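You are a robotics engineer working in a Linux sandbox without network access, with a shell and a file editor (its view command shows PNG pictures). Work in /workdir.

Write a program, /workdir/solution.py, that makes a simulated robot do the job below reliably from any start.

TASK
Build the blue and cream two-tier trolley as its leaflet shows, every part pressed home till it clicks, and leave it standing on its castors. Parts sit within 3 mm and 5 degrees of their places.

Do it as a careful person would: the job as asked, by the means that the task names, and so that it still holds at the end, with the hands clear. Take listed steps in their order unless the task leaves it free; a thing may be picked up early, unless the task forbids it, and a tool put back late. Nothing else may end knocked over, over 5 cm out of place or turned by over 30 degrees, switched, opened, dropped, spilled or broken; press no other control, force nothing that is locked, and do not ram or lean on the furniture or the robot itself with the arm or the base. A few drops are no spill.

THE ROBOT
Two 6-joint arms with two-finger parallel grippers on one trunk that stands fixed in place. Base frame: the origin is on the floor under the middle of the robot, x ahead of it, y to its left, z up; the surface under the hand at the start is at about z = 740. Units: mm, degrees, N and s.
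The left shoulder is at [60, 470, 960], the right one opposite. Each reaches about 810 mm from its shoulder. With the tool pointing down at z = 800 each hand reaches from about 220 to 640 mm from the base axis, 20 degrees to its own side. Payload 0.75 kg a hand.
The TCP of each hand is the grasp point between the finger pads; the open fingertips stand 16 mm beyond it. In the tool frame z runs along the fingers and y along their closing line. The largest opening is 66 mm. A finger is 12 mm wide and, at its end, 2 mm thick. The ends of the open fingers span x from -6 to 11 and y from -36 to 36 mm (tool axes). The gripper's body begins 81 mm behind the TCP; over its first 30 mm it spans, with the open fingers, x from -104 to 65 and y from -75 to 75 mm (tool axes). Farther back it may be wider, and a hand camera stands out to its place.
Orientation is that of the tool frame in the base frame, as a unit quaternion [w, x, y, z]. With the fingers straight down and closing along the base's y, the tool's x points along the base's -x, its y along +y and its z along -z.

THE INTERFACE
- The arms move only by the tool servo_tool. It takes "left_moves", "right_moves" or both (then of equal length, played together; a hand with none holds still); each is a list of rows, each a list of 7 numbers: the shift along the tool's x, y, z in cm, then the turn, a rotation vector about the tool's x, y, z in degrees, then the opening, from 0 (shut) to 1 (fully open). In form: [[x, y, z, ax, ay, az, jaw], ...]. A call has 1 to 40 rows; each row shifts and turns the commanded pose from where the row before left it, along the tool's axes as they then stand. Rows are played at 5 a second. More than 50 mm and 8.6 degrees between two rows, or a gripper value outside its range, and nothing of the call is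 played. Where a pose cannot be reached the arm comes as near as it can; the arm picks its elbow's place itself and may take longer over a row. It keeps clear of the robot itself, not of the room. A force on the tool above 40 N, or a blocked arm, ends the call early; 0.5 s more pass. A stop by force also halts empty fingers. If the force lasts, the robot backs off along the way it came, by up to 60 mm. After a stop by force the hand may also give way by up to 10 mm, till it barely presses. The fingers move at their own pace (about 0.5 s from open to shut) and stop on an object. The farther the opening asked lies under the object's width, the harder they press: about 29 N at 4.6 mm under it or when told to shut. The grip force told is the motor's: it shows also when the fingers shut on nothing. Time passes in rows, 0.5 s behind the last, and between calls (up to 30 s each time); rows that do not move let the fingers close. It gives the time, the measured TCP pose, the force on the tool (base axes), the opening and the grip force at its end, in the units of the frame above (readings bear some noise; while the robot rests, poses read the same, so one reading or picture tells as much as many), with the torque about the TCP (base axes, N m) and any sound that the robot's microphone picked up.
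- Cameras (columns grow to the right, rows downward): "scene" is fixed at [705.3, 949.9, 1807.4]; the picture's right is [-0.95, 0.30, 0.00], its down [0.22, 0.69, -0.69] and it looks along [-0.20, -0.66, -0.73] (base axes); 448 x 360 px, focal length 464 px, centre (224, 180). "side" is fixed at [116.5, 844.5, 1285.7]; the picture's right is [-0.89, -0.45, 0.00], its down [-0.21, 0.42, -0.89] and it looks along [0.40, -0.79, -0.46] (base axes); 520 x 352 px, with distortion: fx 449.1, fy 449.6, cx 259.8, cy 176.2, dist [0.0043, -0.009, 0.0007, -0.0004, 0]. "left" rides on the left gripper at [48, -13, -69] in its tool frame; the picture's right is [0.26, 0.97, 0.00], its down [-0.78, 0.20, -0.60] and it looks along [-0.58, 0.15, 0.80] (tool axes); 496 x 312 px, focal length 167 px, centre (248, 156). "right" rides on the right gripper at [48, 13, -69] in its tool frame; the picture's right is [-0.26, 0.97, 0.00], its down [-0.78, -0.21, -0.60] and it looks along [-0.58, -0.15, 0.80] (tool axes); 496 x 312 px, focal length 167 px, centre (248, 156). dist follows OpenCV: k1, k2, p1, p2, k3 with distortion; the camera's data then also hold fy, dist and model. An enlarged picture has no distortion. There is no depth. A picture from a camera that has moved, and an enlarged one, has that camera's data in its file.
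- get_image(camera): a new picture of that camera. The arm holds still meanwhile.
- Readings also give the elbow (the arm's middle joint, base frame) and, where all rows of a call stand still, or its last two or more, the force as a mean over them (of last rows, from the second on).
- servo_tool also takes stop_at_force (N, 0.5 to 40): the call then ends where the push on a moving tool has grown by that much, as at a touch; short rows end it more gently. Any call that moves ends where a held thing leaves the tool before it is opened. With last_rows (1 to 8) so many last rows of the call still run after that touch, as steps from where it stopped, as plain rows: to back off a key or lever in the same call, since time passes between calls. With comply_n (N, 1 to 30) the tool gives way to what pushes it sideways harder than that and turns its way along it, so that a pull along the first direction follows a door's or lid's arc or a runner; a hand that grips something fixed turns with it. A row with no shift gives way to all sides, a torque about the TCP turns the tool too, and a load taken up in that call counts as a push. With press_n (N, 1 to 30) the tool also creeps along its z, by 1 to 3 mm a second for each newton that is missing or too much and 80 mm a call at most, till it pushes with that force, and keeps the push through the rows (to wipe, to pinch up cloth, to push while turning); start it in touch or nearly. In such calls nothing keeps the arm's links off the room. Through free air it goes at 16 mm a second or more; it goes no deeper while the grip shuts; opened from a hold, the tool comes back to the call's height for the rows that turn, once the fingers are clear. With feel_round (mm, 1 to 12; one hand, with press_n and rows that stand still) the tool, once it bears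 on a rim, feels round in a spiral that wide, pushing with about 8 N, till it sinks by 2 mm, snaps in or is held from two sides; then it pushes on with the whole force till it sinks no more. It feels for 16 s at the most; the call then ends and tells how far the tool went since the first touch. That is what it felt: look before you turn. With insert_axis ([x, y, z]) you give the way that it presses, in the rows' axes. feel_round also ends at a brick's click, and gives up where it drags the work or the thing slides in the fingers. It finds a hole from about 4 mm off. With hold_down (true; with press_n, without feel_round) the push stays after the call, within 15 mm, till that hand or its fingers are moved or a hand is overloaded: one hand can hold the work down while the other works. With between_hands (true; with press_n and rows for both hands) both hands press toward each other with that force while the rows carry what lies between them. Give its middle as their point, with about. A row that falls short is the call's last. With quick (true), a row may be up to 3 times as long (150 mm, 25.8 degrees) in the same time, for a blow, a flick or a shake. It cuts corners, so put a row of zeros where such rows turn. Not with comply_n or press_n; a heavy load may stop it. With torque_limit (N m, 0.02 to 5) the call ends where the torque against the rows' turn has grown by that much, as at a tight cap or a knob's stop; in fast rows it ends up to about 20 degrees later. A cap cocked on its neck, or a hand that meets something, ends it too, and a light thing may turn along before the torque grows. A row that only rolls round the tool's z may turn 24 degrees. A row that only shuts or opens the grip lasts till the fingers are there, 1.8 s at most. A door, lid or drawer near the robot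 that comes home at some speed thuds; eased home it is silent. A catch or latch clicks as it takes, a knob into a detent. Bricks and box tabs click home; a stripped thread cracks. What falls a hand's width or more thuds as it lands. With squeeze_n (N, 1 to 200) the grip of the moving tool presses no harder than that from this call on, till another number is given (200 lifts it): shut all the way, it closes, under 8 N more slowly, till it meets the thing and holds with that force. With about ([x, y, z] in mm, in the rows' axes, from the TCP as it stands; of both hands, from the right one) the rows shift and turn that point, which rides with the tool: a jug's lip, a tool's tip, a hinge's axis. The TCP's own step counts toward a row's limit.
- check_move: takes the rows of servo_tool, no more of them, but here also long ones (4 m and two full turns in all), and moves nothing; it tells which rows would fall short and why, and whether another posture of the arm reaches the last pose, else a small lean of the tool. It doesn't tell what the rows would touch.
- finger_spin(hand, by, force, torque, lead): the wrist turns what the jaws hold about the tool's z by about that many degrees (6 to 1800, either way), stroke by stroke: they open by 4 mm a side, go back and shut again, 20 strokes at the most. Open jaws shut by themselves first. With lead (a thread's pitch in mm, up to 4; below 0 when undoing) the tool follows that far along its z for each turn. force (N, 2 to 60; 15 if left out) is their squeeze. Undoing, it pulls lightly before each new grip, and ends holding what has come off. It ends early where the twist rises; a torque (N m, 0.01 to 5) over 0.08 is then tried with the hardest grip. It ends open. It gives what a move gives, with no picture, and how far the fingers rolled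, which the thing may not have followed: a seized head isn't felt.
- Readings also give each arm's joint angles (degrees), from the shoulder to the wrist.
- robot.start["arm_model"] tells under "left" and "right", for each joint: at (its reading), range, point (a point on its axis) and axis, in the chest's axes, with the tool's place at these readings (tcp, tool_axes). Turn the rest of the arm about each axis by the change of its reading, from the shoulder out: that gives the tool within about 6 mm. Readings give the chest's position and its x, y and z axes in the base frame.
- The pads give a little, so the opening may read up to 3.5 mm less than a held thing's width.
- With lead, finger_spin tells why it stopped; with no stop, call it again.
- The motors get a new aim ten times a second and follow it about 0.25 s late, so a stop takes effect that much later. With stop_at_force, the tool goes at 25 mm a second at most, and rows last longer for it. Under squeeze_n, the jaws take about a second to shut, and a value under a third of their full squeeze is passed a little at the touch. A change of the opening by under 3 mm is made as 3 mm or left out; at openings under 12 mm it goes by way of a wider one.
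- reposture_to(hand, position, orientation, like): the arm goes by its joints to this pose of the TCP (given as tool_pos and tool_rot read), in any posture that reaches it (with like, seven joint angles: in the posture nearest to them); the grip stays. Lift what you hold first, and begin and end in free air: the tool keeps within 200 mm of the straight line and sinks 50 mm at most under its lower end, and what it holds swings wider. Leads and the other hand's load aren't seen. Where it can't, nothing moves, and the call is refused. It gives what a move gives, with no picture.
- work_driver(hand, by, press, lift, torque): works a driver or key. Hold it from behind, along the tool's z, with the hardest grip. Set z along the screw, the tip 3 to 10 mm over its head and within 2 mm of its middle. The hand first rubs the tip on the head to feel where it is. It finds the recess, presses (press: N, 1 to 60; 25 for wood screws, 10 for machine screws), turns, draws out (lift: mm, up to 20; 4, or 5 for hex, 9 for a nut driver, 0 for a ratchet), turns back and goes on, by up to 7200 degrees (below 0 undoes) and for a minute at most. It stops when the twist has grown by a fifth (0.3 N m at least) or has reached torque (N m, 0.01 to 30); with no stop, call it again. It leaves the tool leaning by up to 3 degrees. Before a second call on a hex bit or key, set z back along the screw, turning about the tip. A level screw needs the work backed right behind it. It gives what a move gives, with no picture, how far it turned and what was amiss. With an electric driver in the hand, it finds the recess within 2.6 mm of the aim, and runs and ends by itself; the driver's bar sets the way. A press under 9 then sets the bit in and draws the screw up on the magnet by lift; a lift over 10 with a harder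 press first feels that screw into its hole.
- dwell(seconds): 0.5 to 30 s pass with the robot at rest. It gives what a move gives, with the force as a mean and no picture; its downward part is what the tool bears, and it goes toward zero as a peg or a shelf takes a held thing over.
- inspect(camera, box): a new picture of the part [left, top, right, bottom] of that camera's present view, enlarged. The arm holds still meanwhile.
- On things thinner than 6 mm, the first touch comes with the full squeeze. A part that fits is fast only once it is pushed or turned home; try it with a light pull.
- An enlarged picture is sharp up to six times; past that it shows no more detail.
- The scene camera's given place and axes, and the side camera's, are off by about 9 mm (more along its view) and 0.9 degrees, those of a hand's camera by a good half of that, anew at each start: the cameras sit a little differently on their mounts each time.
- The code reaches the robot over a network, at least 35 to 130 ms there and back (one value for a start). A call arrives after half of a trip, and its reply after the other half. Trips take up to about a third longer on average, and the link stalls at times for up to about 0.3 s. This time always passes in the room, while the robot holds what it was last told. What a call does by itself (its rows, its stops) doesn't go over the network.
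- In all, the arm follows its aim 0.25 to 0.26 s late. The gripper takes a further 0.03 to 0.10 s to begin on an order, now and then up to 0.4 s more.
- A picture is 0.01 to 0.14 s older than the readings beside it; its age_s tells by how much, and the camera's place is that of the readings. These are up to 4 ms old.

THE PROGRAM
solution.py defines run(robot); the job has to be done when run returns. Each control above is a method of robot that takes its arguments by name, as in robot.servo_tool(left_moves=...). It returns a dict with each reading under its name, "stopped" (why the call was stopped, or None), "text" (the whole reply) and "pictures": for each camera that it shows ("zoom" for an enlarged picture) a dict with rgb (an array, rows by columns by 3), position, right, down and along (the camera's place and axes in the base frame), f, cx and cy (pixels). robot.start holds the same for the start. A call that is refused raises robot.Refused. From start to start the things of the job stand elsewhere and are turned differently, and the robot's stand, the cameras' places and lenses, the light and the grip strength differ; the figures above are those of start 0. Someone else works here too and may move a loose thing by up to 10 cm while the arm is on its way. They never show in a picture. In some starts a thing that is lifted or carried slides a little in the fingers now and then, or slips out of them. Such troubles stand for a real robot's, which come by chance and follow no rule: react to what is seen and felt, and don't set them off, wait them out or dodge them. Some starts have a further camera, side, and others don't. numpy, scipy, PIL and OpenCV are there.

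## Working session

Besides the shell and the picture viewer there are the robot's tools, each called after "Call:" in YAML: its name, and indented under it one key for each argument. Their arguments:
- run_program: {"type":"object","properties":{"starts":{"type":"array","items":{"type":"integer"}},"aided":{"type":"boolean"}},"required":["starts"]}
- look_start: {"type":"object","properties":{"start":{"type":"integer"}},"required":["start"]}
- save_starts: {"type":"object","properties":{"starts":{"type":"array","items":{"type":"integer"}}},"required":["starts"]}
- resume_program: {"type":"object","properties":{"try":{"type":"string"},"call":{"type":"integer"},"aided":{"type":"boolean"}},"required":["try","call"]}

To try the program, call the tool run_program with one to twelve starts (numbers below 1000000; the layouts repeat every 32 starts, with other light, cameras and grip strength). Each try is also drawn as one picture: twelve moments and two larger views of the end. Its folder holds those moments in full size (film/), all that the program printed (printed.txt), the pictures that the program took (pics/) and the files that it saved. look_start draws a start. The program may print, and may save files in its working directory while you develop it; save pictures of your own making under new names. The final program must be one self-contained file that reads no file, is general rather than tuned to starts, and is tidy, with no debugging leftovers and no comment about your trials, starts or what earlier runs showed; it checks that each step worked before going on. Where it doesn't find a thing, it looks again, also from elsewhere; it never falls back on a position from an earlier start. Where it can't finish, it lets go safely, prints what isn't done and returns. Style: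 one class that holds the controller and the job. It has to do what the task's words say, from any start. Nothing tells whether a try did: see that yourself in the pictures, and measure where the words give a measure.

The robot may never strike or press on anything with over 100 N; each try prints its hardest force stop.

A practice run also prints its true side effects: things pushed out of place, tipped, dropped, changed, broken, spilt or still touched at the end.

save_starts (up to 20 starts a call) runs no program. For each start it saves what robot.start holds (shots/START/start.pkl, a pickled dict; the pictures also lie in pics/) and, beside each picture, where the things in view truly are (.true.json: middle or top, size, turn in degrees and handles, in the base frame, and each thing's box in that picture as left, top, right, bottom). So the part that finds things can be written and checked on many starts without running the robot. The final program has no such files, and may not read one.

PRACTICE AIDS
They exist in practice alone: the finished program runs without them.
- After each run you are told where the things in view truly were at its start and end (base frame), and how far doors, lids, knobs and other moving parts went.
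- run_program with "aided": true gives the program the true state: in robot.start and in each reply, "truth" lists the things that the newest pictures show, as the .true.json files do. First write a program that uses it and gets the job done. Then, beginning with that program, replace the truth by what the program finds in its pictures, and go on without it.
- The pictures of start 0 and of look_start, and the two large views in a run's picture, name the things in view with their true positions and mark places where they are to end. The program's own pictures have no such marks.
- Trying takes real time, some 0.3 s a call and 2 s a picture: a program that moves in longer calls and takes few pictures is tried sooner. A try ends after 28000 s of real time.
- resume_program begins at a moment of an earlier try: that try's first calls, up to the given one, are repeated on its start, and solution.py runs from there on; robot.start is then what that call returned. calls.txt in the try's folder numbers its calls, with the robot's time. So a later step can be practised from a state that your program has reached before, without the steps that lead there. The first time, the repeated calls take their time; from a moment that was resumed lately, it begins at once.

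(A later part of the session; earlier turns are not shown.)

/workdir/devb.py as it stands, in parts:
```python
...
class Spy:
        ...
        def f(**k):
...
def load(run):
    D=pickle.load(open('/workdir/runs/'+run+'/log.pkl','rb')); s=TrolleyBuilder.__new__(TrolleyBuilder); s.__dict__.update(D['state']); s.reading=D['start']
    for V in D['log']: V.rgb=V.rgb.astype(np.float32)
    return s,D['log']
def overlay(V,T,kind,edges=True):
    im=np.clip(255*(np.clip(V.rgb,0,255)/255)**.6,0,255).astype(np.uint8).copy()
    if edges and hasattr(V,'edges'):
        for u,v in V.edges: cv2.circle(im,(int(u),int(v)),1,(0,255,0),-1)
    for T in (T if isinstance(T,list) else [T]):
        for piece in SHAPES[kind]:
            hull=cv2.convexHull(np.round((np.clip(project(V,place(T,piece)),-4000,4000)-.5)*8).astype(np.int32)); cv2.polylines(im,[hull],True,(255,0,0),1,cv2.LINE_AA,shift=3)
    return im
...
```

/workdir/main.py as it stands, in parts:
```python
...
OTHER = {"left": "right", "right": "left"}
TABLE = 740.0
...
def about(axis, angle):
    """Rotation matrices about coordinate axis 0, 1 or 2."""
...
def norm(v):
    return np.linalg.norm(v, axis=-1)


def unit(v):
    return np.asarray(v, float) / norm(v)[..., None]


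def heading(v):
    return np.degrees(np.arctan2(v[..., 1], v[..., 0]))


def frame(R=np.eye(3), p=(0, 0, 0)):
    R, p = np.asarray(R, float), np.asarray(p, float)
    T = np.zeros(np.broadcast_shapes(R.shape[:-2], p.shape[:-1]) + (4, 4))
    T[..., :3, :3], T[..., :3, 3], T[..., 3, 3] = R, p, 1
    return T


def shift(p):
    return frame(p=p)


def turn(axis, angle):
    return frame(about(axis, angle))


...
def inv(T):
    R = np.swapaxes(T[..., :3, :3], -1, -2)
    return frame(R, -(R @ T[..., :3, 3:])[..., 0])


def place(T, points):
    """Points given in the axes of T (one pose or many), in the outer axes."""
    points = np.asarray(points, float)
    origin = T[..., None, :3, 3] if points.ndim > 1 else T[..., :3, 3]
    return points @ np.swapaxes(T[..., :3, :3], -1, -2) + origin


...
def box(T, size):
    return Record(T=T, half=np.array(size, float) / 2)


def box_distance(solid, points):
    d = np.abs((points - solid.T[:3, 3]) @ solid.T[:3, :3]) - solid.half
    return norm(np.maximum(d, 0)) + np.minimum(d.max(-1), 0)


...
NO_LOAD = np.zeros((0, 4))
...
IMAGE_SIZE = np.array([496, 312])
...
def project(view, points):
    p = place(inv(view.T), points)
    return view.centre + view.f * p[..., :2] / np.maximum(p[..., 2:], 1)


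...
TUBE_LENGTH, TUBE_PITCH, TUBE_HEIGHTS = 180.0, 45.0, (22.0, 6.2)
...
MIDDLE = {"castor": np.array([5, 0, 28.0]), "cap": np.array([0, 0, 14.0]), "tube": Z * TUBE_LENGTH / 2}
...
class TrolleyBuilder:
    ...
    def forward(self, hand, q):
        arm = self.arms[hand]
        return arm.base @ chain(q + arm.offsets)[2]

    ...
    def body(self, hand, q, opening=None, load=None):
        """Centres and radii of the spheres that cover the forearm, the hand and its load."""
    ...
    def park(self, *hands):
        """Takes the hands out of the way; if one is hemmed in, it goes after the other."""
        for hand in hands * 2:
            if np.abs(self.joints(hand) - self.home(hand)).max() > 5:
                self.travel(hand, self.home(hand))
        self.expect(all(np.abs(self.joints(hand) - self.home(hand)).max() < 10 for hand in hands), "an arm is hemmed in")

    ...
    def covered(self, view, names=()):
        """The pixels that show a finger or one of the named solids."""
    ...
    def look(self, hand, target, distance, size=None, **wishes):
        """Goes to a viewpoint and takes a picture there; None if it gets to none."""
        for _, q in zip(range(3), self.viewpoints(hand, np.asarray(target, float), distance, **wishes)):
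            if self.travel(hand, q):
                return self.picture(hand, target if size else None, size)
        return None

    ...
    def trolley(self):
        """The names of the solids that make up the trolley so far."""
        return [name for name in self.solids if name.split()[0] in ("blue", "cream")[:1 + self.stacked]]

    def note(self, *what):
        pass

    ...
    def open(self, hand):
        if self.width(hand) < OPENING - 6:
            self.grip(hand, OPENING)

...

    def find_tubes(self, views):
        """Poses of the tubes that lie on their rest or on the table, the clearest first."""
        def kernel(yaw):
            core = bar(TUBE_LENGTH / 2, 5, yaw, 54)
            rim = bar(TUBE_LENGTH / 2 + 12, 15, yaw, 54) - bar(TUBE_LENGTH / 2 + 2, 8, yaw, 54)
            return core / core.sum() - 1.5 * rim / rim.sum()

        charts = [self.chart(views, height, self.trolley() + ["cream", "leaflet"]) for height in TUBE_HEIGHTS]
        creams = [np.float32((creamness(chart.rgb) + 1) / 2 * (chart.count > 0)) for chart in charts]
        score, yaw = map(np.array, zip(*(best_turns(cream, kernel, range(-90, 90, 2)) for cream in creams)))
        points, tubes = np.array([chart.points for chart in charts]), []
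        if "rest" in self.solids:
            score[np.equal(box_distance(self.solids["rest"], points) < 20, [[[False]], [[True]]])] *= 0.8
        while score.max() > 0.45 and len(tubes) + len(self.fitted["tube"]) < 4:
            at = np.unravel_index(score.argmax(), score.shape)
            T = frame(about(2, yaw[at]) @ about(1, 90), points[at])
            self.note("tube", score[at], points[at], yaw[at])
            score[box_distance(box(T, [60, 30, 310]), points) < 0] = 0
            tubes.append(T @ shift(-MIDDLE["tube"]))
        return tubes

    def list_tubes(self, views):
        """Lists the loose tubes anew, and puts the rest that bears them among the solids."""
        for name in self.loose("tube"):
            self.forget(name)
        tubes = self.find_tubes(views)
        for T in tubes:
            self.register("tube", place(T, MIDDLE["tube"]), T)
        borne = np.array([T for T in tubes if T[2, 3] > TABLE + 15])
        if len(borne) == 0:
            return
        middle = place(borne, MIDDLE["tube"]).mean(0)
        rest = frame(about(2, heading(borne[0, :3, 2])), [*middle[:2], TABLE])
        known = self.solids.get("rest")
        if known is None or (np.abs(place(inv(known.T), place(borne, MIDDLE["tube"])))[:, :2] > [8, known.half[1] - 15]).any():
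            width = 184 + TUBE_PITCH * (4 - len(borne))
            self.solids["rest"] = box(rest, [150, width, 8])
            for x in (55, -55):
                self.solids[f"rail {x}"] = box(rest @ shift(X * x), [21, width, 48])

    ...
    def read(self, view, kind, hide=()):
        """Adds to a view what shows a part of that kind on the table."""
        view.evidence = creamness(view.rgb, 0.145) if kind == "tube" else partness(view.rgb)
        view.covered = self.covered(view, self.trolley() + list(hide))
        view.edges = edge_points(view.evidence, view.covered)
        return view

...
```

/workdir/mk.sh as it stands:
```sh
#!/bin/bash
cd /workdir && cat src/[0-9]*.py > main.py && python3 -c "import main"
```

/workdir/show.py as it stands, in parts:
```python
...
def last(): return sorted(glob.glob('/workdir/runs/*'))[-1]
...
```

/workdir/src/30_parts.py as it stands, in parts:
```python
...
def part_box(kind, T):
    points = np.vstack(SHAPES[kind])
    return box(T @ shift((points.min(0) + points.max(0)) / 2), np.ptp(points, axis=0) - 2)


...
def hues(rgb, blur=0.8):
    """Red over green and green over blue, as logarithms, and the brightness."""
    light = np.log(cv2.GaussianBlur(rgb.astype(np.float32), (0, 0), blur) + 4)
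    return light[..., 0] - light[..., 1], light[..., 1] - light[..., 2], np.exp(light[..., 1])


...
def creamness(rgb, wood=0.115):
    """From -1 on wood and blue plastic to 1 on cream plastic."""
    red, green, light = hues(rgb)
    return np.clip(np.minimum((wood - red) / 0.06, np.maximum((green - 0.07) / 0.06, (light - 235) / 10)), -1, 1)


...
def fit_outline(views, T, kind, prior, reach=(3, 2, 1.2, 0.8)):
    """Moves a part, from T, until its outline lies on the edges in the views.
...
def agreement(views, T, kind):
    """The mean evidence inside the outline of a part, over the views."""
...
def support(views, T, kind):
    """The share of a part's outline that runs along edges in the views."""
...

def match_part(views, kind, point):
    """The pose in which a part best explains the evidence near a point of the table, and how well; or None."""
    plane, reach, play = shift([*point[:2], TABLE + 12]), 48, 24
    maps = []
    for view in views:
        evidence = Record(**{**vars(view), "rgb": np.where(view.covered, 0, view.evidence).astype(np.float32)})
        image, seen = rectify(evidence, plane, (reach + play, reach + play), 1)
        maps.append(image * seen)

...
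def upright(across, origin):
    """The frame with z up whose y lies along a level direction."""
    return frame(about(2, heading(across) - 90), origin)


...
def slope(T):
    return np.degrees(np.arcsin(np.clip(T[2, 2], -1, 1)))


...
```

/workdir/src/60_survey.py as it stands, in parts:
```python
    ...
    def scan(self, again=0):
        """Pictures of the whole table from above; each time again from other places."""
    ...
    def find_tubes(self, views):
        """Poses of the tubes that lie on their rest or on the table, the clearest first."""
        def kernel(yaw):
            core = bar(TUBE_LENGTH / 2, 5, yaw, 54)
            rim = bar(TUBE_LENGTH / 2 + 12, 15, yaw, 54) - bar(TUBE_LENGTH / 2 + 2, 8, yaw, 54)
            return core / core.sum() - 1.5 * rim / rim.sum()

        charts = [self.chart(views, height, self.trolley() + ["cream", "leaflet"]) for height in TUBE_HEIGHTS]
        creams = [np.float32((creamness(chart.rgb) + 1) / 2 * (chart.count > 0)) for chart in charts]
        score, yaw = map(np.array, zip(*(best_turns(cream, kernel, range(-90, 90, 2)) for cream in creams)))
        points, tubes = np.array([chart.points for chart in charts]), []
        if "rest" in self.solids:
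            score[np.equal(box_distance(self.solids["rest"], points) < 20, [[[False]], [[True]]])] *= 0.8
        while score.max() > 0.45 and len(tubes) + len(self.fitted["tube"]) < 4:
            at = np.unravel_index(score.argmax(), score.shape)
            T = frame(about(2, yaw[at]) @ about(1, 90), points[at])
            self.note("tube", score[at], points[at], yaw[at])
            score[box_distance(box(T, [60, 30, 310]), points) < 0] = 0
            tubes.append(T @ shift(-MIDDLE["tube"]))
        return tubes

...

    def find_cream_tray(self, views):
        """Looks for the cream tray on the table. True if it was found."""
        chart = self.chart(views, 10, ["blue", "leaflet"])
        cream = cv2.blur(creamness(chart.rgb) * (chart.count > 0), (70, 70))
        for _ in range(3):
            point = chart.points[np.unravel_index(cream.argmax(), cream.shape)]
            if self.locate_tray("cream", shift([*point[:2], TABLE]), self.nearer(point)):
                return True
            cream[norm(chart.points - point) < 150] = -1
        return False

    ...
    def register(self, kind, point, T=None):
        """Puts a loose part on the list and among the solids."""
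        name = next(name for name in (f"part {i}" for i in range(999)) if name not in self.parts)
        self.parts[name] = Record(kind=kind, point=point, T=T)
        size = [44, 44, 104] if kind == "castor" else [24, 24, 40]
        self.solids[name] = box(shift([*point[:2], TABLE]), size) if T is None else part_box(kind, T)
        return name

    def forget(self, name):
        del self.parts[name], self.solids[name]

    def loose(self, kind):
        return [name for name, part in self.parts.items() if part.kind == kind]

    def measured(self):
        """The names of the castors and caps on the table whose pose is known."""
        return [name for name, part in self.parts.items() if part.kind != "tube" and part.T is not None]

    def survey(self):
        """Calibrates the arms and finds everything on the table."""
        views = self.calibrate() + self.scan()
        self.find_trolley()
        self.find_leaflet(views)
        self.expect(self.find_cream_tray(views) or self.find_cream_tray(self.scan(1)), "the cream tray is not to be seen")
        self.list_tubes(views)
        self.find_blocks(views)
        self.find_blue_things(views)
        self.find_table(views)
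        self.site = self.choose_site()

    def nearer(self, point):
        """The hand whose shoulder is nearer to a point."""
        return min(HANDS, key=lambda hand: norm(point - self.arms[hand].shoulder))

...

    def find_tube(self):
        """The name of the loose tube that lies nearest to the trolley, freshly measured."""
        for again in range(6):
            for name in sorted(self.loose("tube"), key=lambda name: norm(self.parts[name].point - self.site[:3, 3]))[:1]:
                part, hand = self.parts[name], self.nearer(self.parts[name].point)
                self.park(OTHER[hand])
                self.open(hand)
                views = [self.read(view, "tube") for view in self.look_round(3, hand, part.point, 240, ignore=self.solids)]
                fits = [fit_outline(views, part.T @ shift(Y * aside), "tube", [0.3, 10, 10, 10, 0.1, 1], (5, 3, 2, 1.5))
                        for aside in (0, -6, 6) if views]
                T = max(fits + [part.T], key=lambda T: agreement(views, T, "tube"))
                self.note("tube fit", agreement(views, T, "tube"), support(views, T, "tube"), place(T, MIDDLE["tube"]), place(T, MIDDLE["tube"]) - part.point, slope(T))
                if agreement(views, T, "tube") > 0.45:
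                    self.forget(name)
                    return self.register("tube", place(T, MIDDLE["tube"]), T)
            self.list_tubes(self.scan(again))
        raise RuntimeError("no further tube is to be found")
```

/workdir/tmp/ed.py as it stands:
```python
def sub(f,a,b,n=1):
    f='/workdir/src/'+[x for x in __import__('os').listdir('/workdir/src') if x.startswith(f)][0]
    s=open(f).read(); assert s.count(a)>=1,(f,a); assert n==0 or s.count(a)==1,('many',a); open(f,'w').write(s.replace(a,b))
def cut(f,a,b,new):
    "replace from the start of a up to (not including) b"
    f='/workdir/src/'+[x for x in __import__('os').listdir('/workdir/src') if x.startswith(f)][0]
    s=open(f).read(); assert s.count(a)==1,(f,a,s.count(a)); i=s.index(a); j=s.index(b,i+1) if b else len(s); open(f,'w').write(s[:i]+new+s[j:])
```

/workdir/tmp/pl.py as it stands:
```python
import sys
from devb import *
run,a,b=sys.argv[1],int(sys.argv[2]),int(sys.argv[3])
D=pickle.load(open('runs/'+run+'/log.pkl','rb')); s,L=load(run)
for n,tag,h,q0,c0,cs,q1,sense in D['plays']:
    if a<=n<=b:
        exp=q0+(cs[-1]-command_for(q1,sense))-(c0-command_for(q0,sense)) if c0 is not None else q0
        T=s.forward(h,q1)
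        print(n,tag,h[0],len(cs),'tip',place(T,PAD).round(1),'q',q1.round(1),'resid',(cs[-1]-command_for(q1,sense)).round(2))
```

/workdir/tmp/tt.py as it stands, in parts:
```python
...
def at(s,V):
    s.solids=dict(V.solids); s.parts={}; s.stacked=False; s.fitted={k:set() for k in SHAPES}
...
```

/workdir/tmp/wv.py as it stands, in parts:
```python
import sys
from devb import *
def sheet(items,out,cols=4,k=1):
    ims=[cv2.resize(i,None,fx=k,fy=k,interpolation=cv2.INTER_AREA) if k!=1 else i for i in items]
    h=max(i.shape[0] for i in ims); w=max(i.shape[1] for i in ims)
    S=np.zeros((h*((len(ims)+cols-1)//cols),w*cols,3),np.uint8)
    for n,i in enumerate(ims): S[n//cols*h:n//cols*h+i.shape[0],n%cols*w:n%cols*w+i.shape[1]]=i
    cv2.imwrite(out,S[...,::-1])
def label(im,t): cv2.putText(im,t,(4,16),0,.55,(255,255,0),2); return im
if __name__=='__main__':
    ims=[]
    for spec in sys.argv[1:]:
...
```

View /workdir/tmp/o.png

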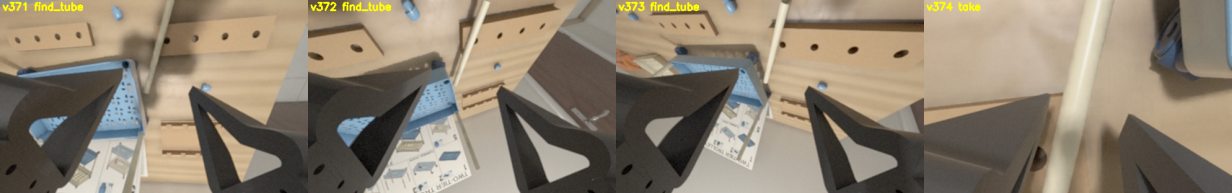

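```bash
cd /workdir && ./py - <<'E'
from devb import *
import glob,re
for r in sorted(glob.glob('runs/05[35]_start*')):
    D=pickle.load(open(r+'/log.pkl','rb')); s,L=load(r[5:]); P=D['plays']; notes=open(r+'/notes.txt').read(); out=[]
    for m in re.finditer(r'\[(\d+) t\d+ v\d+\] taker \S+ \[.*?\] \[(.*?)\]\n(.*)',notes):
        n=int(m[1]); miss=norm(np.array(m[2].split(),float)); w=re.search(r'handed (\S+)',m[3])
        if w and float(w[1])>20: continue
        p=[p for p in P if p[0]<=n][-1]; h=p[2]; g=[p for p in P if p[0]>n and p[2]!=h][0] if w else None
        if g is None: g=(0,0,0,np.array(re.findall(r'meet .*\[(.*?)\]',notes[:m.start()])[-1].split(),float))
        a,ra=s.body(h,p[6],26,NO_LOAD); b,rb=s.body(OTHER[h],g[3],11,NO_LOAD)
        G=norm(a[:,None]-b)-ra[:,None]-rb; G[:54]=999; G[:,:54]=999; i,j=np.unravel_index(G.argmin(),G.shape)
        out.append('%.1f:%.0f(%d,%d) %.0f°'%(miss,G.min(),i,j,np.degrees(np.arccos(s.forward(h,p[6])[:3,2]@s.forward(OTHER[h],g[3])[:3,2]))))
    print(r[5:],out)
E
grep -E "lay|thing|site|MARK|lift" runs/055_start32/notes.txt | cut -c1-100 | head -40 | tr '\n' ';'
```

```text
053_start11 ['1.0:50(58,54) 129°', '1.5:50(63,59) 128°']
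053_start19 ['3.1:6(59,67) 79°', '3.7:36(54,65) 91°', '0.2:49(63,59) 128°', '1.3:50(58,54) 129°']
053_start2 ['0.9:48(58,54) 126°', '1.2:50(58,54) 125°']
053_start3 ['1.5:49(58,54) 125°', '1.6:51(58,54) 125°']
053_start4 ['4.3:22(54,67) 86°', '1.8:46(58,54) 125°', '0.4:49(58,54) 125°']
053_start8 ['0.9:50(54,59) 125°', '0.6:49(63,59) 125°']
055_start32 ['1.5:47(58,54) 124°', '0.8:48(58,54) 125°']
055_start33 ['0.9:47(58,54) 124°', '2.6:48(58,54) 125°']
055_start38 ['0.4:46(58,59) 128°', '2.5:52(63,59) 128°']
055_start41 ['3.4:51(63,59) 128°', '2.1:52(58,54) 128°', '8.4:50(58,63) 128°', '9.2:47(58,63) 128°', '9.1:47(58,63) 128°', '0.3:49(63,59) 128°']
[105 t111 v33] thing [ 404.02 -174.78  750.  ] 348 127.54;[105 t111 v33] thing [278.58  -1.39 750.  ] 356 117.34;[105 t111 v33] thing [382.69  18.89 750.  ] 324 122.0;[105 t111 v33] thing [390.05 156.91 750.  ] 1080 65.07;[105 t111 v33] thing [501.48 196.51 750.  ] 1160 69.07;[105 t111 v33] thing [585.98 192.6  750.  ] 344 134.7;[105 t111 v33] thing [669.48 377.84 750.  ] 1072 76.11;[105 t111 v33] thing [591.83 464.45 750.  ] 1064 81.92;[105 t111 v33] site [470.    0.  775.1] 123.62;[105 t111 v33] MARK finding the parts 0;[116 t130 v36] thing [479.   186.88 750.  ] 200 51.91;[128 t149 v37] lift [0, 0, 0];[162 t205 v40] MARK castor 1 1;[189 t237 v47] lift [46, 31, 28];[190 t240 v47] lay [329.  140.  746.2] 60.0 -53.18 [ -47.48   32.66  103.79   -2.48   46.82 -110.54];[223 t284 v51] lift [2, 10, 20];[256 t340 v54] MARK castor 2 2;[260 t346 v55] site [470.    0.  775.1] 123.62;[281 t373 v59] lift [9, 4, 2];[282 t376 v59] lay [ 299.  -200.   746.2] 0.0 -58.51 [  45.34   30.06  111.07    7.67   50.32 -140.1;[304 t408 v63] lift [0, 0, 0];[305 t411 v63] lay [299.  140.  746.2] -20.0 -55.8 [-50.57  35.59  99.19  -8.76  57.12 150.43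];[333 t449 v67] lift [0, 0, 0];[334 t452 v67] lay [439.  460.  746.2] -100.0 -29.3 [ 10.68  32.39 109.22 -29.51  52.5  -52.7 ];[341 t464 v67] MARK making room 2;[359 t488 v71] lift [7, 10, 13];[360 t490 v71] lay [359.  110.  746.2] 60.0 74.48 [ -53.18   42.08   86.27   13.49   62.19 -125.33];[387 t528 v75] lift [0, 0, 0];[428 t592 v78] MARK castor 3 3;[451 t619 v82] lift [0, 0, 0];[491 t680 v85] MARK castor 4 4;[495 t686 v86] site [470.    0.  775.1] 123.62;[558 t789 v92] MARK turning over 4;[583 t818 v97] lift [7, 6, 7];[585 t822 v97] REFUSED reposture_to it found no way there; nothing moved [ 40.99  33.46   0.   105.4;[585 t822 v97] REFUSED reposture_to it found no way there; nothing moved [ 37.02  29.31   0.   102.5;[606 t855 v98] REFUSED reposture_to it found no way there; nothing moved [ 19.82  35.62   0.   100.5;[607 t858 v98] REFUSED reposture_to it found no way there; nothing moved [ 19.82  35.62   0.   100.5;[624 t886 v100] REFUSED reposture_to it found no way there; nothing moved [ 14.78 -25.73   0.   104.;[624 t886 v100] REFUSED reposture_to it found no way there; nothing moved [ 18.08   3.76   0.    95.;
```

```bash
cd /workdir && ./py tmp/pl.py 055_start41 897 912 | cut -c1-150; sed -n 186,194p runs/055_start41/notes.txt | cut -c1-170; ./py tmp/wv.py 055_start41:139,140; ./py - <<'E'
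from devb import *
s,L=load('055_start41'); V=L[139]
print([(t['name'],t['centre']) for t in V.truth if 'tube' in t['name'] or 'tray' in t['name']])
print({n:b.T[:3,3].round() for n,b in V.solids.items() if not n.startswith('part')})
E
```

```text
902 glide/settle r 20 tip [371.8  -9.1 969.1] q [52.4 21.8 78.7 10.2 54.2 30.4] resid [ 0.13 -0.09  0.1  -0.07 -0.11 -0.2 ]
903 <genexpr>/creep r 2 tip [370.5  -8.3 968.8] q [52.6 22.  78.4 10.1 54.5 29.6] resid [ 0.22 -0.25  0.36 -0.11 -0.33  0.23]
904 glide/settle r 10 tip [376.6   4.3 946.3] q [53.  25.  78.3 10.1 50.4 29.7] resid [ 0.31  0.19  0.19 -0.08  0.07  0.42]
905 <genexpr>/creep r 2 tip [374.4   4.9 941.4] q [53.1 25.4 78.3 10.6 50.6 29.7] resid [ 0.33  0.12  0.08 -0.53  0.18  0.58]
906 <genexpr>/creep r 2 tip [373.5   4.2 939.6] q [53.4 25.6 78.2  9.6 51.  30.5] resid [ 0.02 -0.03 -0.06  0.07  0.09 -0.1 ]
907 <genexpr>/creep r 2 tip [373.7   4.3 940. ] q [53.4 25.8 77.8  9.4 51.5 30.6] resid [-0.   -0.19 -0.19 -0.26 -0.05  0.11]
908 <genexpr>/creep r 2 tip [374.4   4.  941. ] q [53.4 25.8 77.5  9.1 51.8 30.6] resid [-0.01 -0.22 -0.37 -0.37 -0.05  0.43]
909 <genexpr>/creep r 2 tip [374.6   4.1 941.2] q [53.5 25.8 77.5  8.9 51.8 30.9] resid [-0.05 -0.23 -0.55 -0.34  0.01  0.49]
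910 glide/let_go r 16 tip [ 360.7  -28.2 1017.4] q [52.6 16.  78.1  8.3 60.2 31.6] resid [-0.2   0.19 -0.51  0.04  0.33 -0.12]
[876 t1335 v135] tray blue 108 [467.75 -81.61 777.69] [0. 0. 1.] 93.18
[887 t1351 v138] tube fit 0.65 0.37 [623.52 180.3  762.34] [-2.48  0.3   0.34] 0.01
[887 t1351 v138] grasps [623.52 180.3  762.34] left [('left', 'tube', 22)]
[891 t1355 v139] last look tube 0.85 0.91 22.07 [-32.08  59.17  55.65  25.93  42.46 134.89]
[894 t1361 v139] took tube [10.8]
[894 t1361 v139] lift [7, 6, 7]
[895 t1364 v139] meet [330.   0. 910.] [0.71 0.   0.71] 11.68 [-47.83  38.26 107.09  21.85 -77.11 120.63]
[896 t1365 v139] REFUSED reposture_to it found no way there; nothing moved [  48.08   29.06    0.    107.74  -22.19  -71.36 -117.99]
[909 t1385 v139] taker 8.78 [53.11 25.44 78.16 10.29 50.87 29.91] [-7.93  1.02  2.5 ]
[('blue trolley tray', [465.0, -81.0, 792.0]), ('cream tube', [618.0, 273.0, 762.0]), ('cream tube', [618.0, 228.0, 762.0]), ('cream tube', [394.0, 3.0, 972.0]), ('cream tube', [552.0, -216.0, 883.0]), ('cream trolley tray', [554.0, -569.0, 757.0])]
{'platform': array([0., 0., 0.]), 'left': array([ 60., 470., 860.]), 'right': array([  60., -470.,  860.]), 'blue': array([468., -82., 792.]), 'leaflet': array([ 773., -154.,  836.]), 'cream': array([ 480., -509.,  757.]), 'rest': array([626., 201., 740.]), 'rail 55': array([682., 201., 740.]), 'rail -55': array([572., 201., 740.]), 'cap strip': array([ 322., -132.,  747.]), 'castor block': array([348., 220., 751.]), 'blue castor 0': array([380.,  54., 757.]), 'blue castor 1': array([539.,  63., 757.]), 'blue castor 2': array([ 396., -226.,  757.]), 'blue castor 3': array([ 555., -217.,  757.]), 'blue tube 3': array([ 555., -217.,  880.])}
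```

```bash
cd /workdir && ./py - <<'E'
from devb import *
import glob,re
for r in sorted(glob.glob('runs/055_start*')+glob.glob('runs/053_start[24]')):
    D=pickle.load(open(r+'/log.pkl','rb')); s,L=load(r[5:]); P=D['plays']; notes=open(r+'/notes.txt').read(); out=[]
    for m in re.finditer(r'\[(\d+) t\d+ v\d+\] taker \S+ \[.*?\] \[(.*?)\]\n(.*)',notes):
        n=int(m[1]); miss=norm(np.array(m[2].split(),float)); w=re.search(r'handed (\S+)',m[3])
        if w and float(w[1])>20: continue
        p=[p for p in P if p[0]<=n][-1]; h=p[2]
        qg=np.array(re.findall(r'meet .*\[(.*?)\]',notes[:m.start()])[-1].split(),float)
        A=s.forward(h,p[6]); B=s.forward(OTHER[h],qg); M=inv(A)@B
        a,ra=s.body(h,p[6],26,NO_LOAD); b,rb=s.body(OTHER[h],qg,11,NO_LOAD)
        G=norm(a[:,None]-b)-ra[:,None]-rb; i,j=np.unravel_index(G.argmin(),G.shape)
        print(r[9:],h,'miss %.1f gap %.0f (%d,%d)'%(miss,G.min(),i,j),'giver tcp',M[:3,3].round(),'x',M[:3,0].round(1),'z',M[:3,2].round(1))
E
```

```text
start2 right miss 0.9 gap 6 (36,41) giver tcp [-50.   7. -23.] x [ 0.9 -0.3  0.3] z [-0.1 -0.8 -0.6]
start2 right miss 1.2 gap 3 (36,41) giver tcp [-44.   6. -19.] x [ 0.9 -0.3  0.3] z [-0.1 -0.8 -0.6]
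start4 left miss 4.3 gap 6 (5,18) giver tcp [  8. -19.  29.] x [ 0.3 -0.1  1. ] z [0.  1.  0.1]
start4 right miss 1.8 gap 8 (36,41) giver tcp [-53.   6. -23.] x [ 0.9 -0.3  0.3] z [-0.1 -0.8 -0.6]
start4 right miss 0.4 gap 8 (36,41) giver tcp [-53.   8. -24.] x [ 0.9 -0.3  0.3] z [-0.1 -0.8 -0.6]
start32 right miss 1.5 gap 8 (36,41) giver tcp [-53.   7. -25.] x [ 0.9 -0.3  0.3] z [-0.1 -0.8 -0.6]
start32 right miss 0.8 gap 8 (36,41) giver tcp [-52.   7. -21.] x [ 0.9 -0.3  0.3] z [-0.1 -0.8 -0.6]
start33 right miss 0.9 gap 4 (36,41) giver tcp [-47.   6. -19.] x [ 0.9 -0.3  0.3] z [-0.1 -0.8 -0.6]
start33 right miss 2.6 gap 7 (36,41) giver tcp [-52.   5. -22.] x [ 0.9 -0.3  0.3] z [-0.1 -0.8 -0.6]
start38 right miss 0.4 gap 4 (36,41) giver tcp [-55.   6. -26.] x [ 0.9 -0.4  0.2] z [-0.2 -0.8 -0.6]
start38 right miss 2.5 gap -3 (30,41) giver tcp [-41.   6. -19.] x [ 0.9 -0.4  0.2] z [-0.2 -0.8 -0.6]
start41 right miss 3.4 gap -3 (30,41) giver tcp [-42.   5. -18.] x [ 0.9 -0.4  0.2] z [-0.2 -0.8 -0.6]
start41 right miss 2.1 gap -2 (30,41) giver tcp [-43.   2. -15.] x [ 0.9 -0.4  0.2] z [-0.2 -0.8 -0.6]
start41 right miss 8.4 gap -6 (30,36) giver tcp [-37.   3. -18.] x [-0.9  0.4 -0.2] z [-0.2 -0.8 -0.6]
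start41 right miss 9.2 gap -7 (30,36) giver tcp [-37.   2. -21.] x [-0.9  0.4 -0.2] z [-0.2 -0.8 -0.6]
start41 right miss 9.1 gap -7 (30,36) giver tcp [-36.   3. -22.] x [-0.9  0.4 -0.2] z [-0.2 -0.8 -0.6]
start41 right miss 0.3 gap 2 (36,41) giver tcp [-50.   8. -22.] x [ 0.9 -0.4  0.2] z [-0.2 -0.8 -0.6]
```

```bash
cd /workdir && ./py - <<'E'
from ed import *
cut('60','    def find_tubes(self, views):','    def list_tubes(','''    def find_tubes(self, views):
        """Poses of the loose tubes, the clearest first: rows of points that look thin and cream from all sides."""
        points = np.float32(np.mgrid[220:760:3.5, -640:640:3.5, TABLE + 2:TABLE + 100:4].reshape(3, -1).T)
        votes, seen = np.zeros((2, len(points)))
        for view in views:
            cream = np.uint8(creamness(view.rgb) > 0)
            thin = cv2.morphologyEx(cream, cv2.MORPH_TOPHAT, np.ones((17, 17))) > 0
            clear = ~self.covered(view, [name for name in self.trolley() if name != "blue"] + ["cream", "leaflet"])
            clear &= thin | ~self.covered(view, ["blue"])
            u, v = np.clip(project(view, points) + 1, 0, IMAGE_SIZE + 1).astype(int).T
            votes += np.pad(thin & clear, 1)[v, u]
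            seen += np.pad(clear, 1)[v, u]
        worth = np.where(votes > 1, 2.5 * votes - 1.5 * seen, 0)
        points, worth, tubes = points[worth > 0], worth[worth > 0], []
        while len(tubes) + len(self.fitted["tube"]) < 4 and (T := find_rod(points, worth, self.random)) is not None:
            self.note("tube", place(T, MIDDLE["tube"]), heading(T[:3, 2]), slope(T))
            apart = box_distance(part_box("tube", T), points) > 20
            points, worth, tubes = points[apart], worth[apart], tubes + [T]
        return tubes

''')
sub('30','''def match_part(''','''def find_rod(points, worth, random):
    """The pose of a tube along the line that gathers most worth among the points; or None."""
    def gathered(middle, axis):
        along = (points - middle) @ axis
        return (norm(points - middle) ** 2 - along ** 2 < 8 ** 2) & (np.abs(along) < 0.6 * TUBE_LENGTH)

    pairs = points[random.integers(len(points), size=(3000, 2))] if len(points) > 100 else []
    lines = [((a + b) / 2, unit(b - a)) for a, b in pairs if 90 < norm(b - a) < TUBE_LENGTH][:200]
    if not lines:
        return None
    middle, axis = max(lines, key=lambda line: worth[gathered(*line)].sum())
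    for _ in range(4):
        near = gathered(middle, axis)
        middle = np.average(points[near], 0, worth[near])
        axis = np.linalg.eigh(np.cov(points[near].T, aweights=worth[near]))[1][:, 2]
        along = (points[near] - middle) @ axis
        middle = middle + axis * np.percentile(along, [2, 98]).mean()
    if len(np.unique(along // 5)) * 5 < 0.55 * TUBE_LENGTH:
        return None
    for height in TABLE + np.array(TUBE_HEIGHTS):
        if abs(middle[2] - height) < 4 and abs(axis[2]) < 0.07:
            middle[2], axis[2] = height, 0
    return upright(np.cross(Z, axis), middle) @ turn(1, np.degrees(np.arccos(axis[2]))) @ shift(-MIDDLE["tube"])


def match_part(''')
E
./mk.sh; cat > tmp/tr.py <<'E'
from tt import *
import time
def scans(L):
    i=0
    while i<len(L)-7:
        if all(V.tag=='scan' for V in L[i:i+7]):
            j=i
            while j<len(L) and j<i+8 and L[j].tag=='scan': j+=1
            yield i,j; i=j
        else: i+=1
for r in sys.argv[1:]:
    s,L=load(r); s.note=lambda *a:0
    first=next(V for V in L if 'cream' in V.solids and 'leaflet' in V.solids and 'rest' in V.solids)
    off=np.array([*(np.array(L[30].solids['blue'].T[:2,3])-[t for V in L[:20] for t in V.truth if t['name']=='blue trolley tray'][0]['centre'][:2]),0])
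    for i,j in scans(L):
        views=L[i:j]; at(s,views[0] if i>40 else first)
        if i<40: s.solids={n:b for n,b in s.solids.items() if 'castor ' not in n}
        s.fitted['tube']={n for n in s.solids if n.startswith('blue tube')}; s.stacked='blue' in s.solids and s.solids['cream'].T[2,3]>900
        tr={tuple(t['centre']) for V in views for t in V.truth if t['name']=='cream tube' and t['centre'][2]<860}
        t0=time.time(); out=[]
        for T in s.find_tubes(views):
            m=place(T,Z*90)-off; t=min(tr,key=lambda t:norm(t-m),default=m*0); e=m-t
            out.append('%.0f %.1f %.0f s%.0f'%(e@T[:3,2],e@unit(np.cross(Z,T[:3,2])),e[2],slope(T)))
        print(r,i,'%.1fs'%(time.time()-t0),out)
E
./py tmp/tr.py 053_start2 053_start3 053_start4 053_start8 053_start11 053_start19 055_start32 055_start33 055_start38 055_start41
```

```text
055_start32 23 1.0s ['-200 28.7 31 s26', '-1 0.2 6 s1', '-3 0.2 0 s0', '-6 -0.6 0 s0']
055_start32 313 0.5s []
055_start33 23 0.9s ['3 -1.4 0 s0', '732 162.0 69 s-1', '5 -1.1 0 s0', '2 -0.7 0 s0']
055_start33 103 0.6s ['-1 23.0 0 s0']
055_start38 22 0.8s ['-17 1.0 0 s0', '-5 0.4 0 s0', '-23 0.5 0 s0', '180 -247.1 47 s-33']
055_start38 38 0.7s ['-2 0.2 5 s2', '-2 0.6 0 s0', '-3 1.0 4 s2', '17 0.1 0 s0']
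055_start38 132 0.8s ['-4 0.6 0 s0', '-3 0.9 0 s0', '-4 1.3 0 s0', '-43 -229.8 34 s-42']
055_start41 24 0.8s ['-5 0.4 0 s0', '-0 -0.6 0 s0', '-2 -1.4 5 s1', '1 -0.9 5 s-0']
055_start41 146 0.7s ['46 -5.0 15 s32', '-0 -0.4 0 s0', '196 -2.3 51 s-40']
055_start41 234 0.5s ['235 -403.0 17 s-28']
055_start41 243 0.6s ['473 -62.9 12 s-34']
055_start41 251 0.5s ['-41 118.7 1 s-11']
055_start41 259 0.6s ['266 -325.6 23 s-35']
055_start41 267 0.6s ['-684 -44.0 -14 s6']
055_start41 278 0.5s ['-151 498.8 19 s54']
055_start41 289 0.6s ['-27 133.2 23 s-46']
055_start41 298 0.6s ['205 -379.1 22 s-42']
055_start41 312 0.6s ['321 -309.7 40 s-15']
055_start41 321 0.6s ['26 1.4 4 s-3']
055_start41 334 0.5s ['-287 159.4 21 s-32']
055_start41 348 0.6s ['-8 -308.0 1 s9']
055_start41 362 0.6s ['226 -388.1 22 s-32']
```

```bash
cd /workdir && ./py - <<'E'
from tt import *
s,L=load('055_start41'); ims=[]
for V in L[312:320]:
    at(s,V); cream=np.uint8(creamness(V.rgb)>0); thin=cv2.morphologyEx(cream,cv2.MORPH_TOPHAT,np.ones((17,17)))>0
    cov=s.covered(V,[n for n in s.trolley() if n!='blue']+['cream','leaflet'])
    im=overlay(V,[],'cap',False); im[cov]//=2; im[thin&~cov]=(255,0,0); ims.append(im)
sheet(ims[:6],'tmp/o.png',cols=3,k=.85)
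E
```

```text
(no output)
```

View /workdir/tmp/o.png

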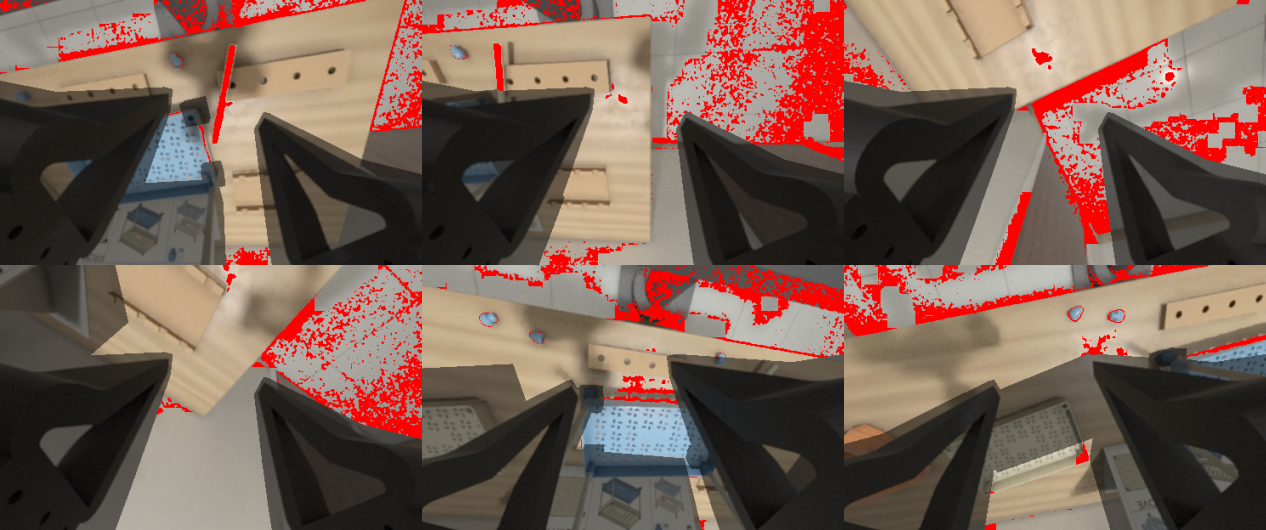

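```bash
cd /workdir && ./py - <<'E'
from ed import *
sub('60','''            cream = np.uint8(creamness(view.rgb) > 0)
            thin = cv2.morphologyEx(cream, cv2.MORPH_TOPHAT, np.ones((17, 17))) > 0
''','''            light = hues(view.rgb)[2]
            thin = (creamness(view.rgb, 0.13) > 0) & (light > 1.12 * cv2.morphologyEx(light, cv2.MORPH_OPEN, np.ones((17, 17))))
''')
sub('60','np.mgrid[220:760:3.5, -640:640:3.5,','np.mgrid[250:740:3.5, -620:560:3.5,')
E
./mk.sh; cat > tmp/tr.py <<'E'
from tt import *
import time
def scans(L):
    i=0
    while i<len(L)-7:
        if all(V.tag=='scan' for V in L[i:i+7]):
            j=i
            while j<len(L) and j<i+8 and L[j].tag=='scan': j+=1
            yield i,j; i=j
        else: i+=1
for r in sys.argv[1:]:
    s,L=load(r); s.note=lambda *a:0
    first=next(V for V in L if 'cream' in V.solids and 'leaflet' in V.solids and 'rest' in V.solids)
    off=np.array([*(np.array(L[30].solids['blue'].T[:2,3])-[t for V in L[:20] for t in V.truth if t['name']=='blue trolley tray'][0]['centre'][:2]),0])
    n0=next(i for i,V in enumerate(L) if 'leaflet' in V.solids and V.solids['leaflet'].half[1]<900)-1
    sets=[(0,L[2:n0])]+[(i,L[i:j]) for i,j in scans(L) if i>35]
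    if r=='055_start41': sets+=[(-1,L[234:242]+L[243:251]),(-2,L[251:267]),(-3,L[267:275]+L[278:286]),(-4,L[234:242]+L[243:259])]
    for i,views in sets:
        at(s,views[0] if i else first)
        s.fitted['tube']={n for n in s.solids if n.startswith('blue tube')}; s.stacked='blue' in s.solids and s.solids['cream'].T[2,3]>900
        tr={tuple(t['centre']) for V in views for t in V.truth if t['name']=='cream tube' and t['centre'][2]<860}
        t0=time.time(); out=[]
        for T in s.find_tubes(views):
            m=place(T,Z*90)-off; t=min(tr,key=lambda t:norm(t-m),default=m*0); e=m-t
            out.append('%.0f %.1f %.0f s%.0f'%(e@T[:3,2],e@unit(np.cross(Z,T[:3,2])),e[2],slope(T)))
        print(r,i,len(views),'%.1fs'%(time.time()-t0),out)
E
./py tmp/tr.py 053_start2 053_start3 053_start4 053_start8 053_start11 053_start19 055_start32 055_start33 055_start38 055_start41
```

```text
053_start2 0 29 2.0s ['-121 315.8 0 s0', '-0 -1.6 0 s0', '119 286.2 21 s27', '-117 282.9 -16 s0']
053_start3 0 29 2.2s ['-10 0.8 0 s0', '-3 2.0 5 s1', '2 18.4 0 s0', '-1 2.0 6 s-0']
053_start4 0 30 1.9s ['0 -1.5 0 s0', '3 -0.9 4 s-0', '3 -0.4 4 s1', '2 -0.8 0 s0']
053_start8 0 29 1.7s ['-1 1.2 0 s0', '-1 2.4 6 s0', '-2 0.2 6 s4', '1 0.7 0 s0']
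053_start11 0 29 1.7s ['-3 -0.2 0 s0', '-1 -0.6 0 s0', '-2 -1.2 0 s0', '-1 0.0 0 s0']
053_start19 0 29 1.8s ['2 -0.6 0 s0', '1 -1.2 0 s0', '1 -1.2 0 s0', '-237 134.4 32 s-6']
055_start32 0 29 1.6s ['0 2.1 5 s-1', '-0 0.1 0 s0', '-2 -0.1 0 s0', '-4 -1.4 0 s0']
055_start32 313 8 0.4s []
055_start33 0 29 1.7s ['4 -1.2 0 s0', '3 -0.4 4 s-0', '4 -1.4 4 s3', '5 0.1 5 s1']
055_start33 103 8 0.5s ['7 -1.6 0 s0', '-39 -0.6 0 s0', '-40 16.2 12 s20']
055_start38 0 28 1.6s ['-5 0.6 0 s0', '-2 0.2 0 s0', '-2 0.5 0 s0', '-3 0.4 4 s0']
055_start38 38 8 0.6s ['-2 1.3 0 s0', '-3 0.9 0 s0', '-0 0.4 0 s0', '17 0.9 0 s0']
055_start38 132 8 0.6s ['-4 0.7 0 s0', '-6 0.4 0 s0', '-3 0.8 0 s0', '1 -1.6 0 s0']
055_start41 0 30 1.7s ['0 -0.4 0 s0', '-0 -0.4 0 s0', '2 -0.1 4 s1', '-1 -0.8 0 s0']
055_start41 146 8 0.6s ['-620 366.5 14 s21', '0 -0.1 0 s0', '49 -6.2 18 s36']
055_start41 234 8 0.4s ['-644 51.7 -9 s12']
055_start41 243 8 0.5s ['-551 -84.3 7 s24']
055_start41 251 8 0.4s ['36 0.1 4 s-1']
055_start41 259 8 0.5s ['-636 -27.7 -1 s14']
055_start41 267 8 0.5s ['-685 -12.6 -22 s0']
055_start41 278 8 0.4s ['-672 -57.6 -11 s6']
055_start41 289 8 0.5s ['-667 39.0 2 s12']
055_start41 298 8 0.4s ['-657 44.3 -11 s8']
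055_start41 312 8 0.5s ['-673 -16.7 -3 s9']
055_start41 321 8 0.5s ['14 -0.7 3 s-0']
055_start41 334 8 0.5s ['-653 56.0 -4 s14']
055_start41 348 8 0.5s ['-617 -28.7 4 s17']
055_start41 362 8 0.4s ['-583 165.7 9 s20']
055_start41 -1 16 0.9s ['-666 -98.4 -22 s0']
055_start41 -2 16 0.9s ['-673 -91.6 -22 s0']
055_start41 -3 16 0.9s ['-677 -18.7 -13 s6']
055_start41 -4 24 1.2s ['-2 0.3 2 s2']
```

```bash
cd /workdir && cat > tmp/mv.py <<'E'
# loose things that jump between two consecutive pictures' truth lists
from devb import *
import glob
for r in sorted(sum([glob.glob('runs/%s*'%a) for a in sys.argv[1:]],[])):
    if not os.path.exists(r+'/log.pkl'): continue
    s,L=load(r[5:]); last={}; out=[]
    for i,V in enumerate(L):
        for t in V.truth or []:
            if t['name'] in('cream trolley tray','cap strip','castor block','tube rest') or 'leaflet' in t['name']:
                c=np.array(t['centre'])
                if t['name'] in last and norm(c-last[t['name']][0])>4 and c[2]<760 and last[t['name']][0][2]<760: out.append('%s v%d(%s)..v%d(%s) %s'%(t['name'],last[t['name']][1],L[last[t['name']][1]].tag,i,V.tag,c-last[t['name']][0]))
                last[t['name']]=c,i
    print(r[5:],out)
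E
./py tmp/mv.py 053 055
```

```text
053_start11 []
053_start19 []
053_start2 ['tube rest v116(<genexpr>)..v119(<genexpr>) [ 0. -6.  0.]']
053_start3 []
053_start4 ['tube rest v163(<genexpr>)..v167(<genexpr>) [-9.  1.  0.]']
053_start8 []
055_start32 []
055_start33 []
055_start38 ['cap strip v160(locate_tray)..v172(locate_tray) [-6.  0.  0.]']
055_start41 ['cream trolley tray v39(measure)..v40(measure) [ 78. -61.   0.]']
```

```bash
cd /workdir && ./py - <<'E'
from ed import *
old=open('/workdir/src_053/60_survey.py').read()
chart=old[old.index('    def find_tubes(self, views):'):old.index('    def list_tubes(')]
chart=chart.replace('''        points, tubes = np.array([chart.points for chart in charts]), []
''','''        points, tubes = np.array([chart.points for chart in charts]), []
        if "rest" in self.solids:
            score[np.equal(box_distance(self.solids["rest"], points) < 20, [[[False]], [[True]]])] *= 0.8
''').replace('lie on their rest or on the table','lie level on their rest or on the table')
cut('60','    def find_tubes(self, views):','    def find_cream_tray(',chart+'''    def find_stray_tubes(self, views):
        """Poses that tubes may have, however they lie: rows of points that look thin and cream from all sides."""
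        points = np.float32(np.mgrid[250:740:3.5, -620:560:3.5, TABLE + 2:TABLE + 100:4].reshape(3, -1).T)
        votes, seen = np.zeros((2, len(points)))
        for view in views:
            light = hues(view.rgb)[2]
            thin = (creamness(view.rgb, 0.13) > 0) & (light > 1.1 * cv2.morphologyEx(light, cv2.MORPH_OPEN, np.ones((17, 17))))
            thin = cv2.morphologyEx(np.uint8(thin), cv2.MORPH_OPEN, np.ones((3, 3))) > 0
            clear = ~self.covered(view, [name for name in self.trolley() if name != "blue"] + ["cream", "leaflet"])
            clear &= thin | ~self.covered(view, ["blue"])
            u, v = np.clip(project(view, points) + 1, 0, IMAGE_SIZE + 1).astype(int).T
            votes += np.pad(thin & clear, 1)[v, u]
            seen += np.pad(clear, 1)[v, u]
        worth = np.where(votes > 1, 2.5 * votes - 1.5 * seen, 0)
        points, worth, tubes = points[worth > 0], worth[worth > 0], []
        while len(tubes) < 3 and (T := find_rod(points, worth, self.random)) is not None:
            self.note("stray", place(T, MIDDLE["tube"]), heading(T[:3, 2]), slope(T))
            apart = box_distance(part_box("tube", T), points) > 20
            points, worth, tubes = points[apart], worth[apart], tubes + [T]
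        return tubes

    def list_tubes(self, tubes):
        """Lists those of the tubes that aren't known yet, and puts the rest that bears them among the solids."""
        for T in tubes:
            if all(box_distance(self.solids[name], place(T, MIDDLE["tube"])) > 15 for name in self.loose("tube")):
                self.register("tube", place(T, MIDDLE["tube"]), T)
        borne = np.array([T for T in tubes if T[2, 3] == TABLE + TUBE_HEIGHTS[0]])
        if len(borne) < 2:
            return
        middles, known = place(borne, MIDDLE["tube"]), self.solids.get("rest")
        if known is None or (np.abs(place(inv(known.T), middles))[:, :2].min(0) > [25, known.half[1]]).any():
            rest = frame(about(2, heading(borne[0, :3, 2])), [*middles.mean(0)[:2], TABLE])
            width = 184 + TUBE_PITCH * (4 - len(borne))
            self.solids["rest"] = box(rest, [150, width, 8])
            for x in (55, -55):
                self.solids[f"rail {x}"] = box(rest @ shift(X * x), [21, width, 48])

''')
sub('60','        self.list_tubes(views)\n        self.find_blocks','        self.list_tubes(self.find_tubes(views))\n        self.find_blocks')
cut('60','    def find_tube(self):',None,'''    def measure_tube(self, name):
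        """Looks at a tube from above and from both sides. Its new name on the list, or None if it isn't there."""
        part, hand = self.parts[name], self.nearer(self.parts[name].point)
        self.park(OTHER[hand])
        self.open(hand)
        views = [self.look(hand, part.point, 250, direction=Z + aside * part.T[:3, 1], ignore=self.solids) for aside in (0.7, 0, -0.7)]
        views = [self.read(view, "tube", ["cream"]) for view in views if view]
        self.forget(name)
        if not views:
            return None
        fits = [fit_outline(views, part.T @ shift(Y * aside), "tube", [0.3, 10, 10, 10, 0.1, 1], (5, 3, 2, 1.5))
                for aside in (0, -6, 6)]
        T = max(fits + [part.T], key=lambda T: agreement(views, T, "tube"))
        if agreement(views, T, "tube") < 0.65:
            strays = [T for T in self.find_stray_tubes(views) if norm(place(T, MIDDLE["tube"]) - part.point) < 70]
            T = max(strays + [T], key=lambda T: agreement(views, T, "tube") - 0.1 * any(T is stray for stray in strays))
        self.note("tube fit", agreement(views, T, "tube"), support(views, T, "tube"), place(T, MIDDLE["tube"]), place(T, MIDDLE["tube"]) - part.point, slope(T))
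        return self.register("tube", place(T, MIDDLE["tube"]), T) if agreement(views, T, "tube") > 0.4 else None

    def find_tube(self):
        """The name of the loose tube that lies nearest to the trolley's site, freshly measured."""
        views = []
        for again in range(5):
            for name in sorted(self.loose("tube"), key=lambda name: norm(self.parts[name].point - self.site[:3, 3])):
                if name := self.measure_tube(name):
                    return name
            views += self.scan(again)
            self.list_tubes(self.find_tubes(views) + self.find_stray_tubes(views))
        raise RuntimeError("no further tube is to be found")
''')
E
./mk.sh; sed -i 's/s.find_tubes(views)/s.find_stray_tubes(views)/' tmp/tr.py
sed -i "s/^        s.fitted\['tube'\]=/        if r=='055_start41' and i: s.solids['cream']=tray_box(frame(about(2,100),[557,-569,740]))\n&/" tmp/tr.py
./py tmp/tr.py 053_start2 053_start3 053_start19 055_start33 055_start41
```

```text
053_start2 0 29 2.0s ['-151 297.6 5 s-14', '280 -82.6 25 s28', '117 315.0 -16 s0']
053_start3 0 29 2.0s ['-3 0.0 4 s-2', '2 1.6 5 s-3', '-2 -1.1 0 s0']
053_start19 0 29 1.7s ['2 -0.8 0 s0', '1 -1.1 0 s0', '0 -1.2 0 s0']
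055_start33 0 29 1.8s ['4 -0.7 4 s0', '0 -3.7 0 s0', '4 -2.0 0 s0']
055_start33 103 8 0.5s ['12 -19.5 0 s0', '-37 -0.6 0 s0']
055_start41 0 30 1.6s ['0 -0.6 0 s0', '2 -0.2 4 s1', '-2 -0.4 0 s0']
055_start41 146 8 0.5s ['0 0.2 0 s0', '50 -5.6 20 s36']
055_start41 234 8 0.4s ['-6 0.6 3 s1']
055_start41 243 8 0.4s ['9 -0.3 4 s-1']
055_start41 251 8 0.4s ['36 0.1 3 s-1']
055_start41 259 8 0.4s ['-7 0.0 3 s-0']
055_start41 267 8 0.4s []
055_start41 278 8 0.4s ['-2 -0.1 4 s-1']
055_start41 289 8 0.4s []
055_start41 298 8 0.4s ['44 1.5 3 s-0']
055_start41 312 8 0.4s []
055_start41 321 8 0.4s ['14 -1.0 3 s0']
055_start41 334 8 0.4s []
055_start41 348 8 0.5s []
055_start41 362 8 0.5s ['1 -0.9 2 s-2', '-57 67.7 21 s80']
055_start41 -1 16 0.9s ['2 -0.1 4 s-1']
055_start41 -2 16 0.9s ['1 0.0 4 s-0', '54 161.6 20 s69']
055_start41 -3 16 0.9s ['-0 0.0 4 s-0', '-3 3.3 -22 s0', '157 255.5 19 s56']
055_start41 -4 24 1.3s ['-1 0.0 4 s-1', '30 262.1 20 s74', '218 19.9 -16 s5']
```

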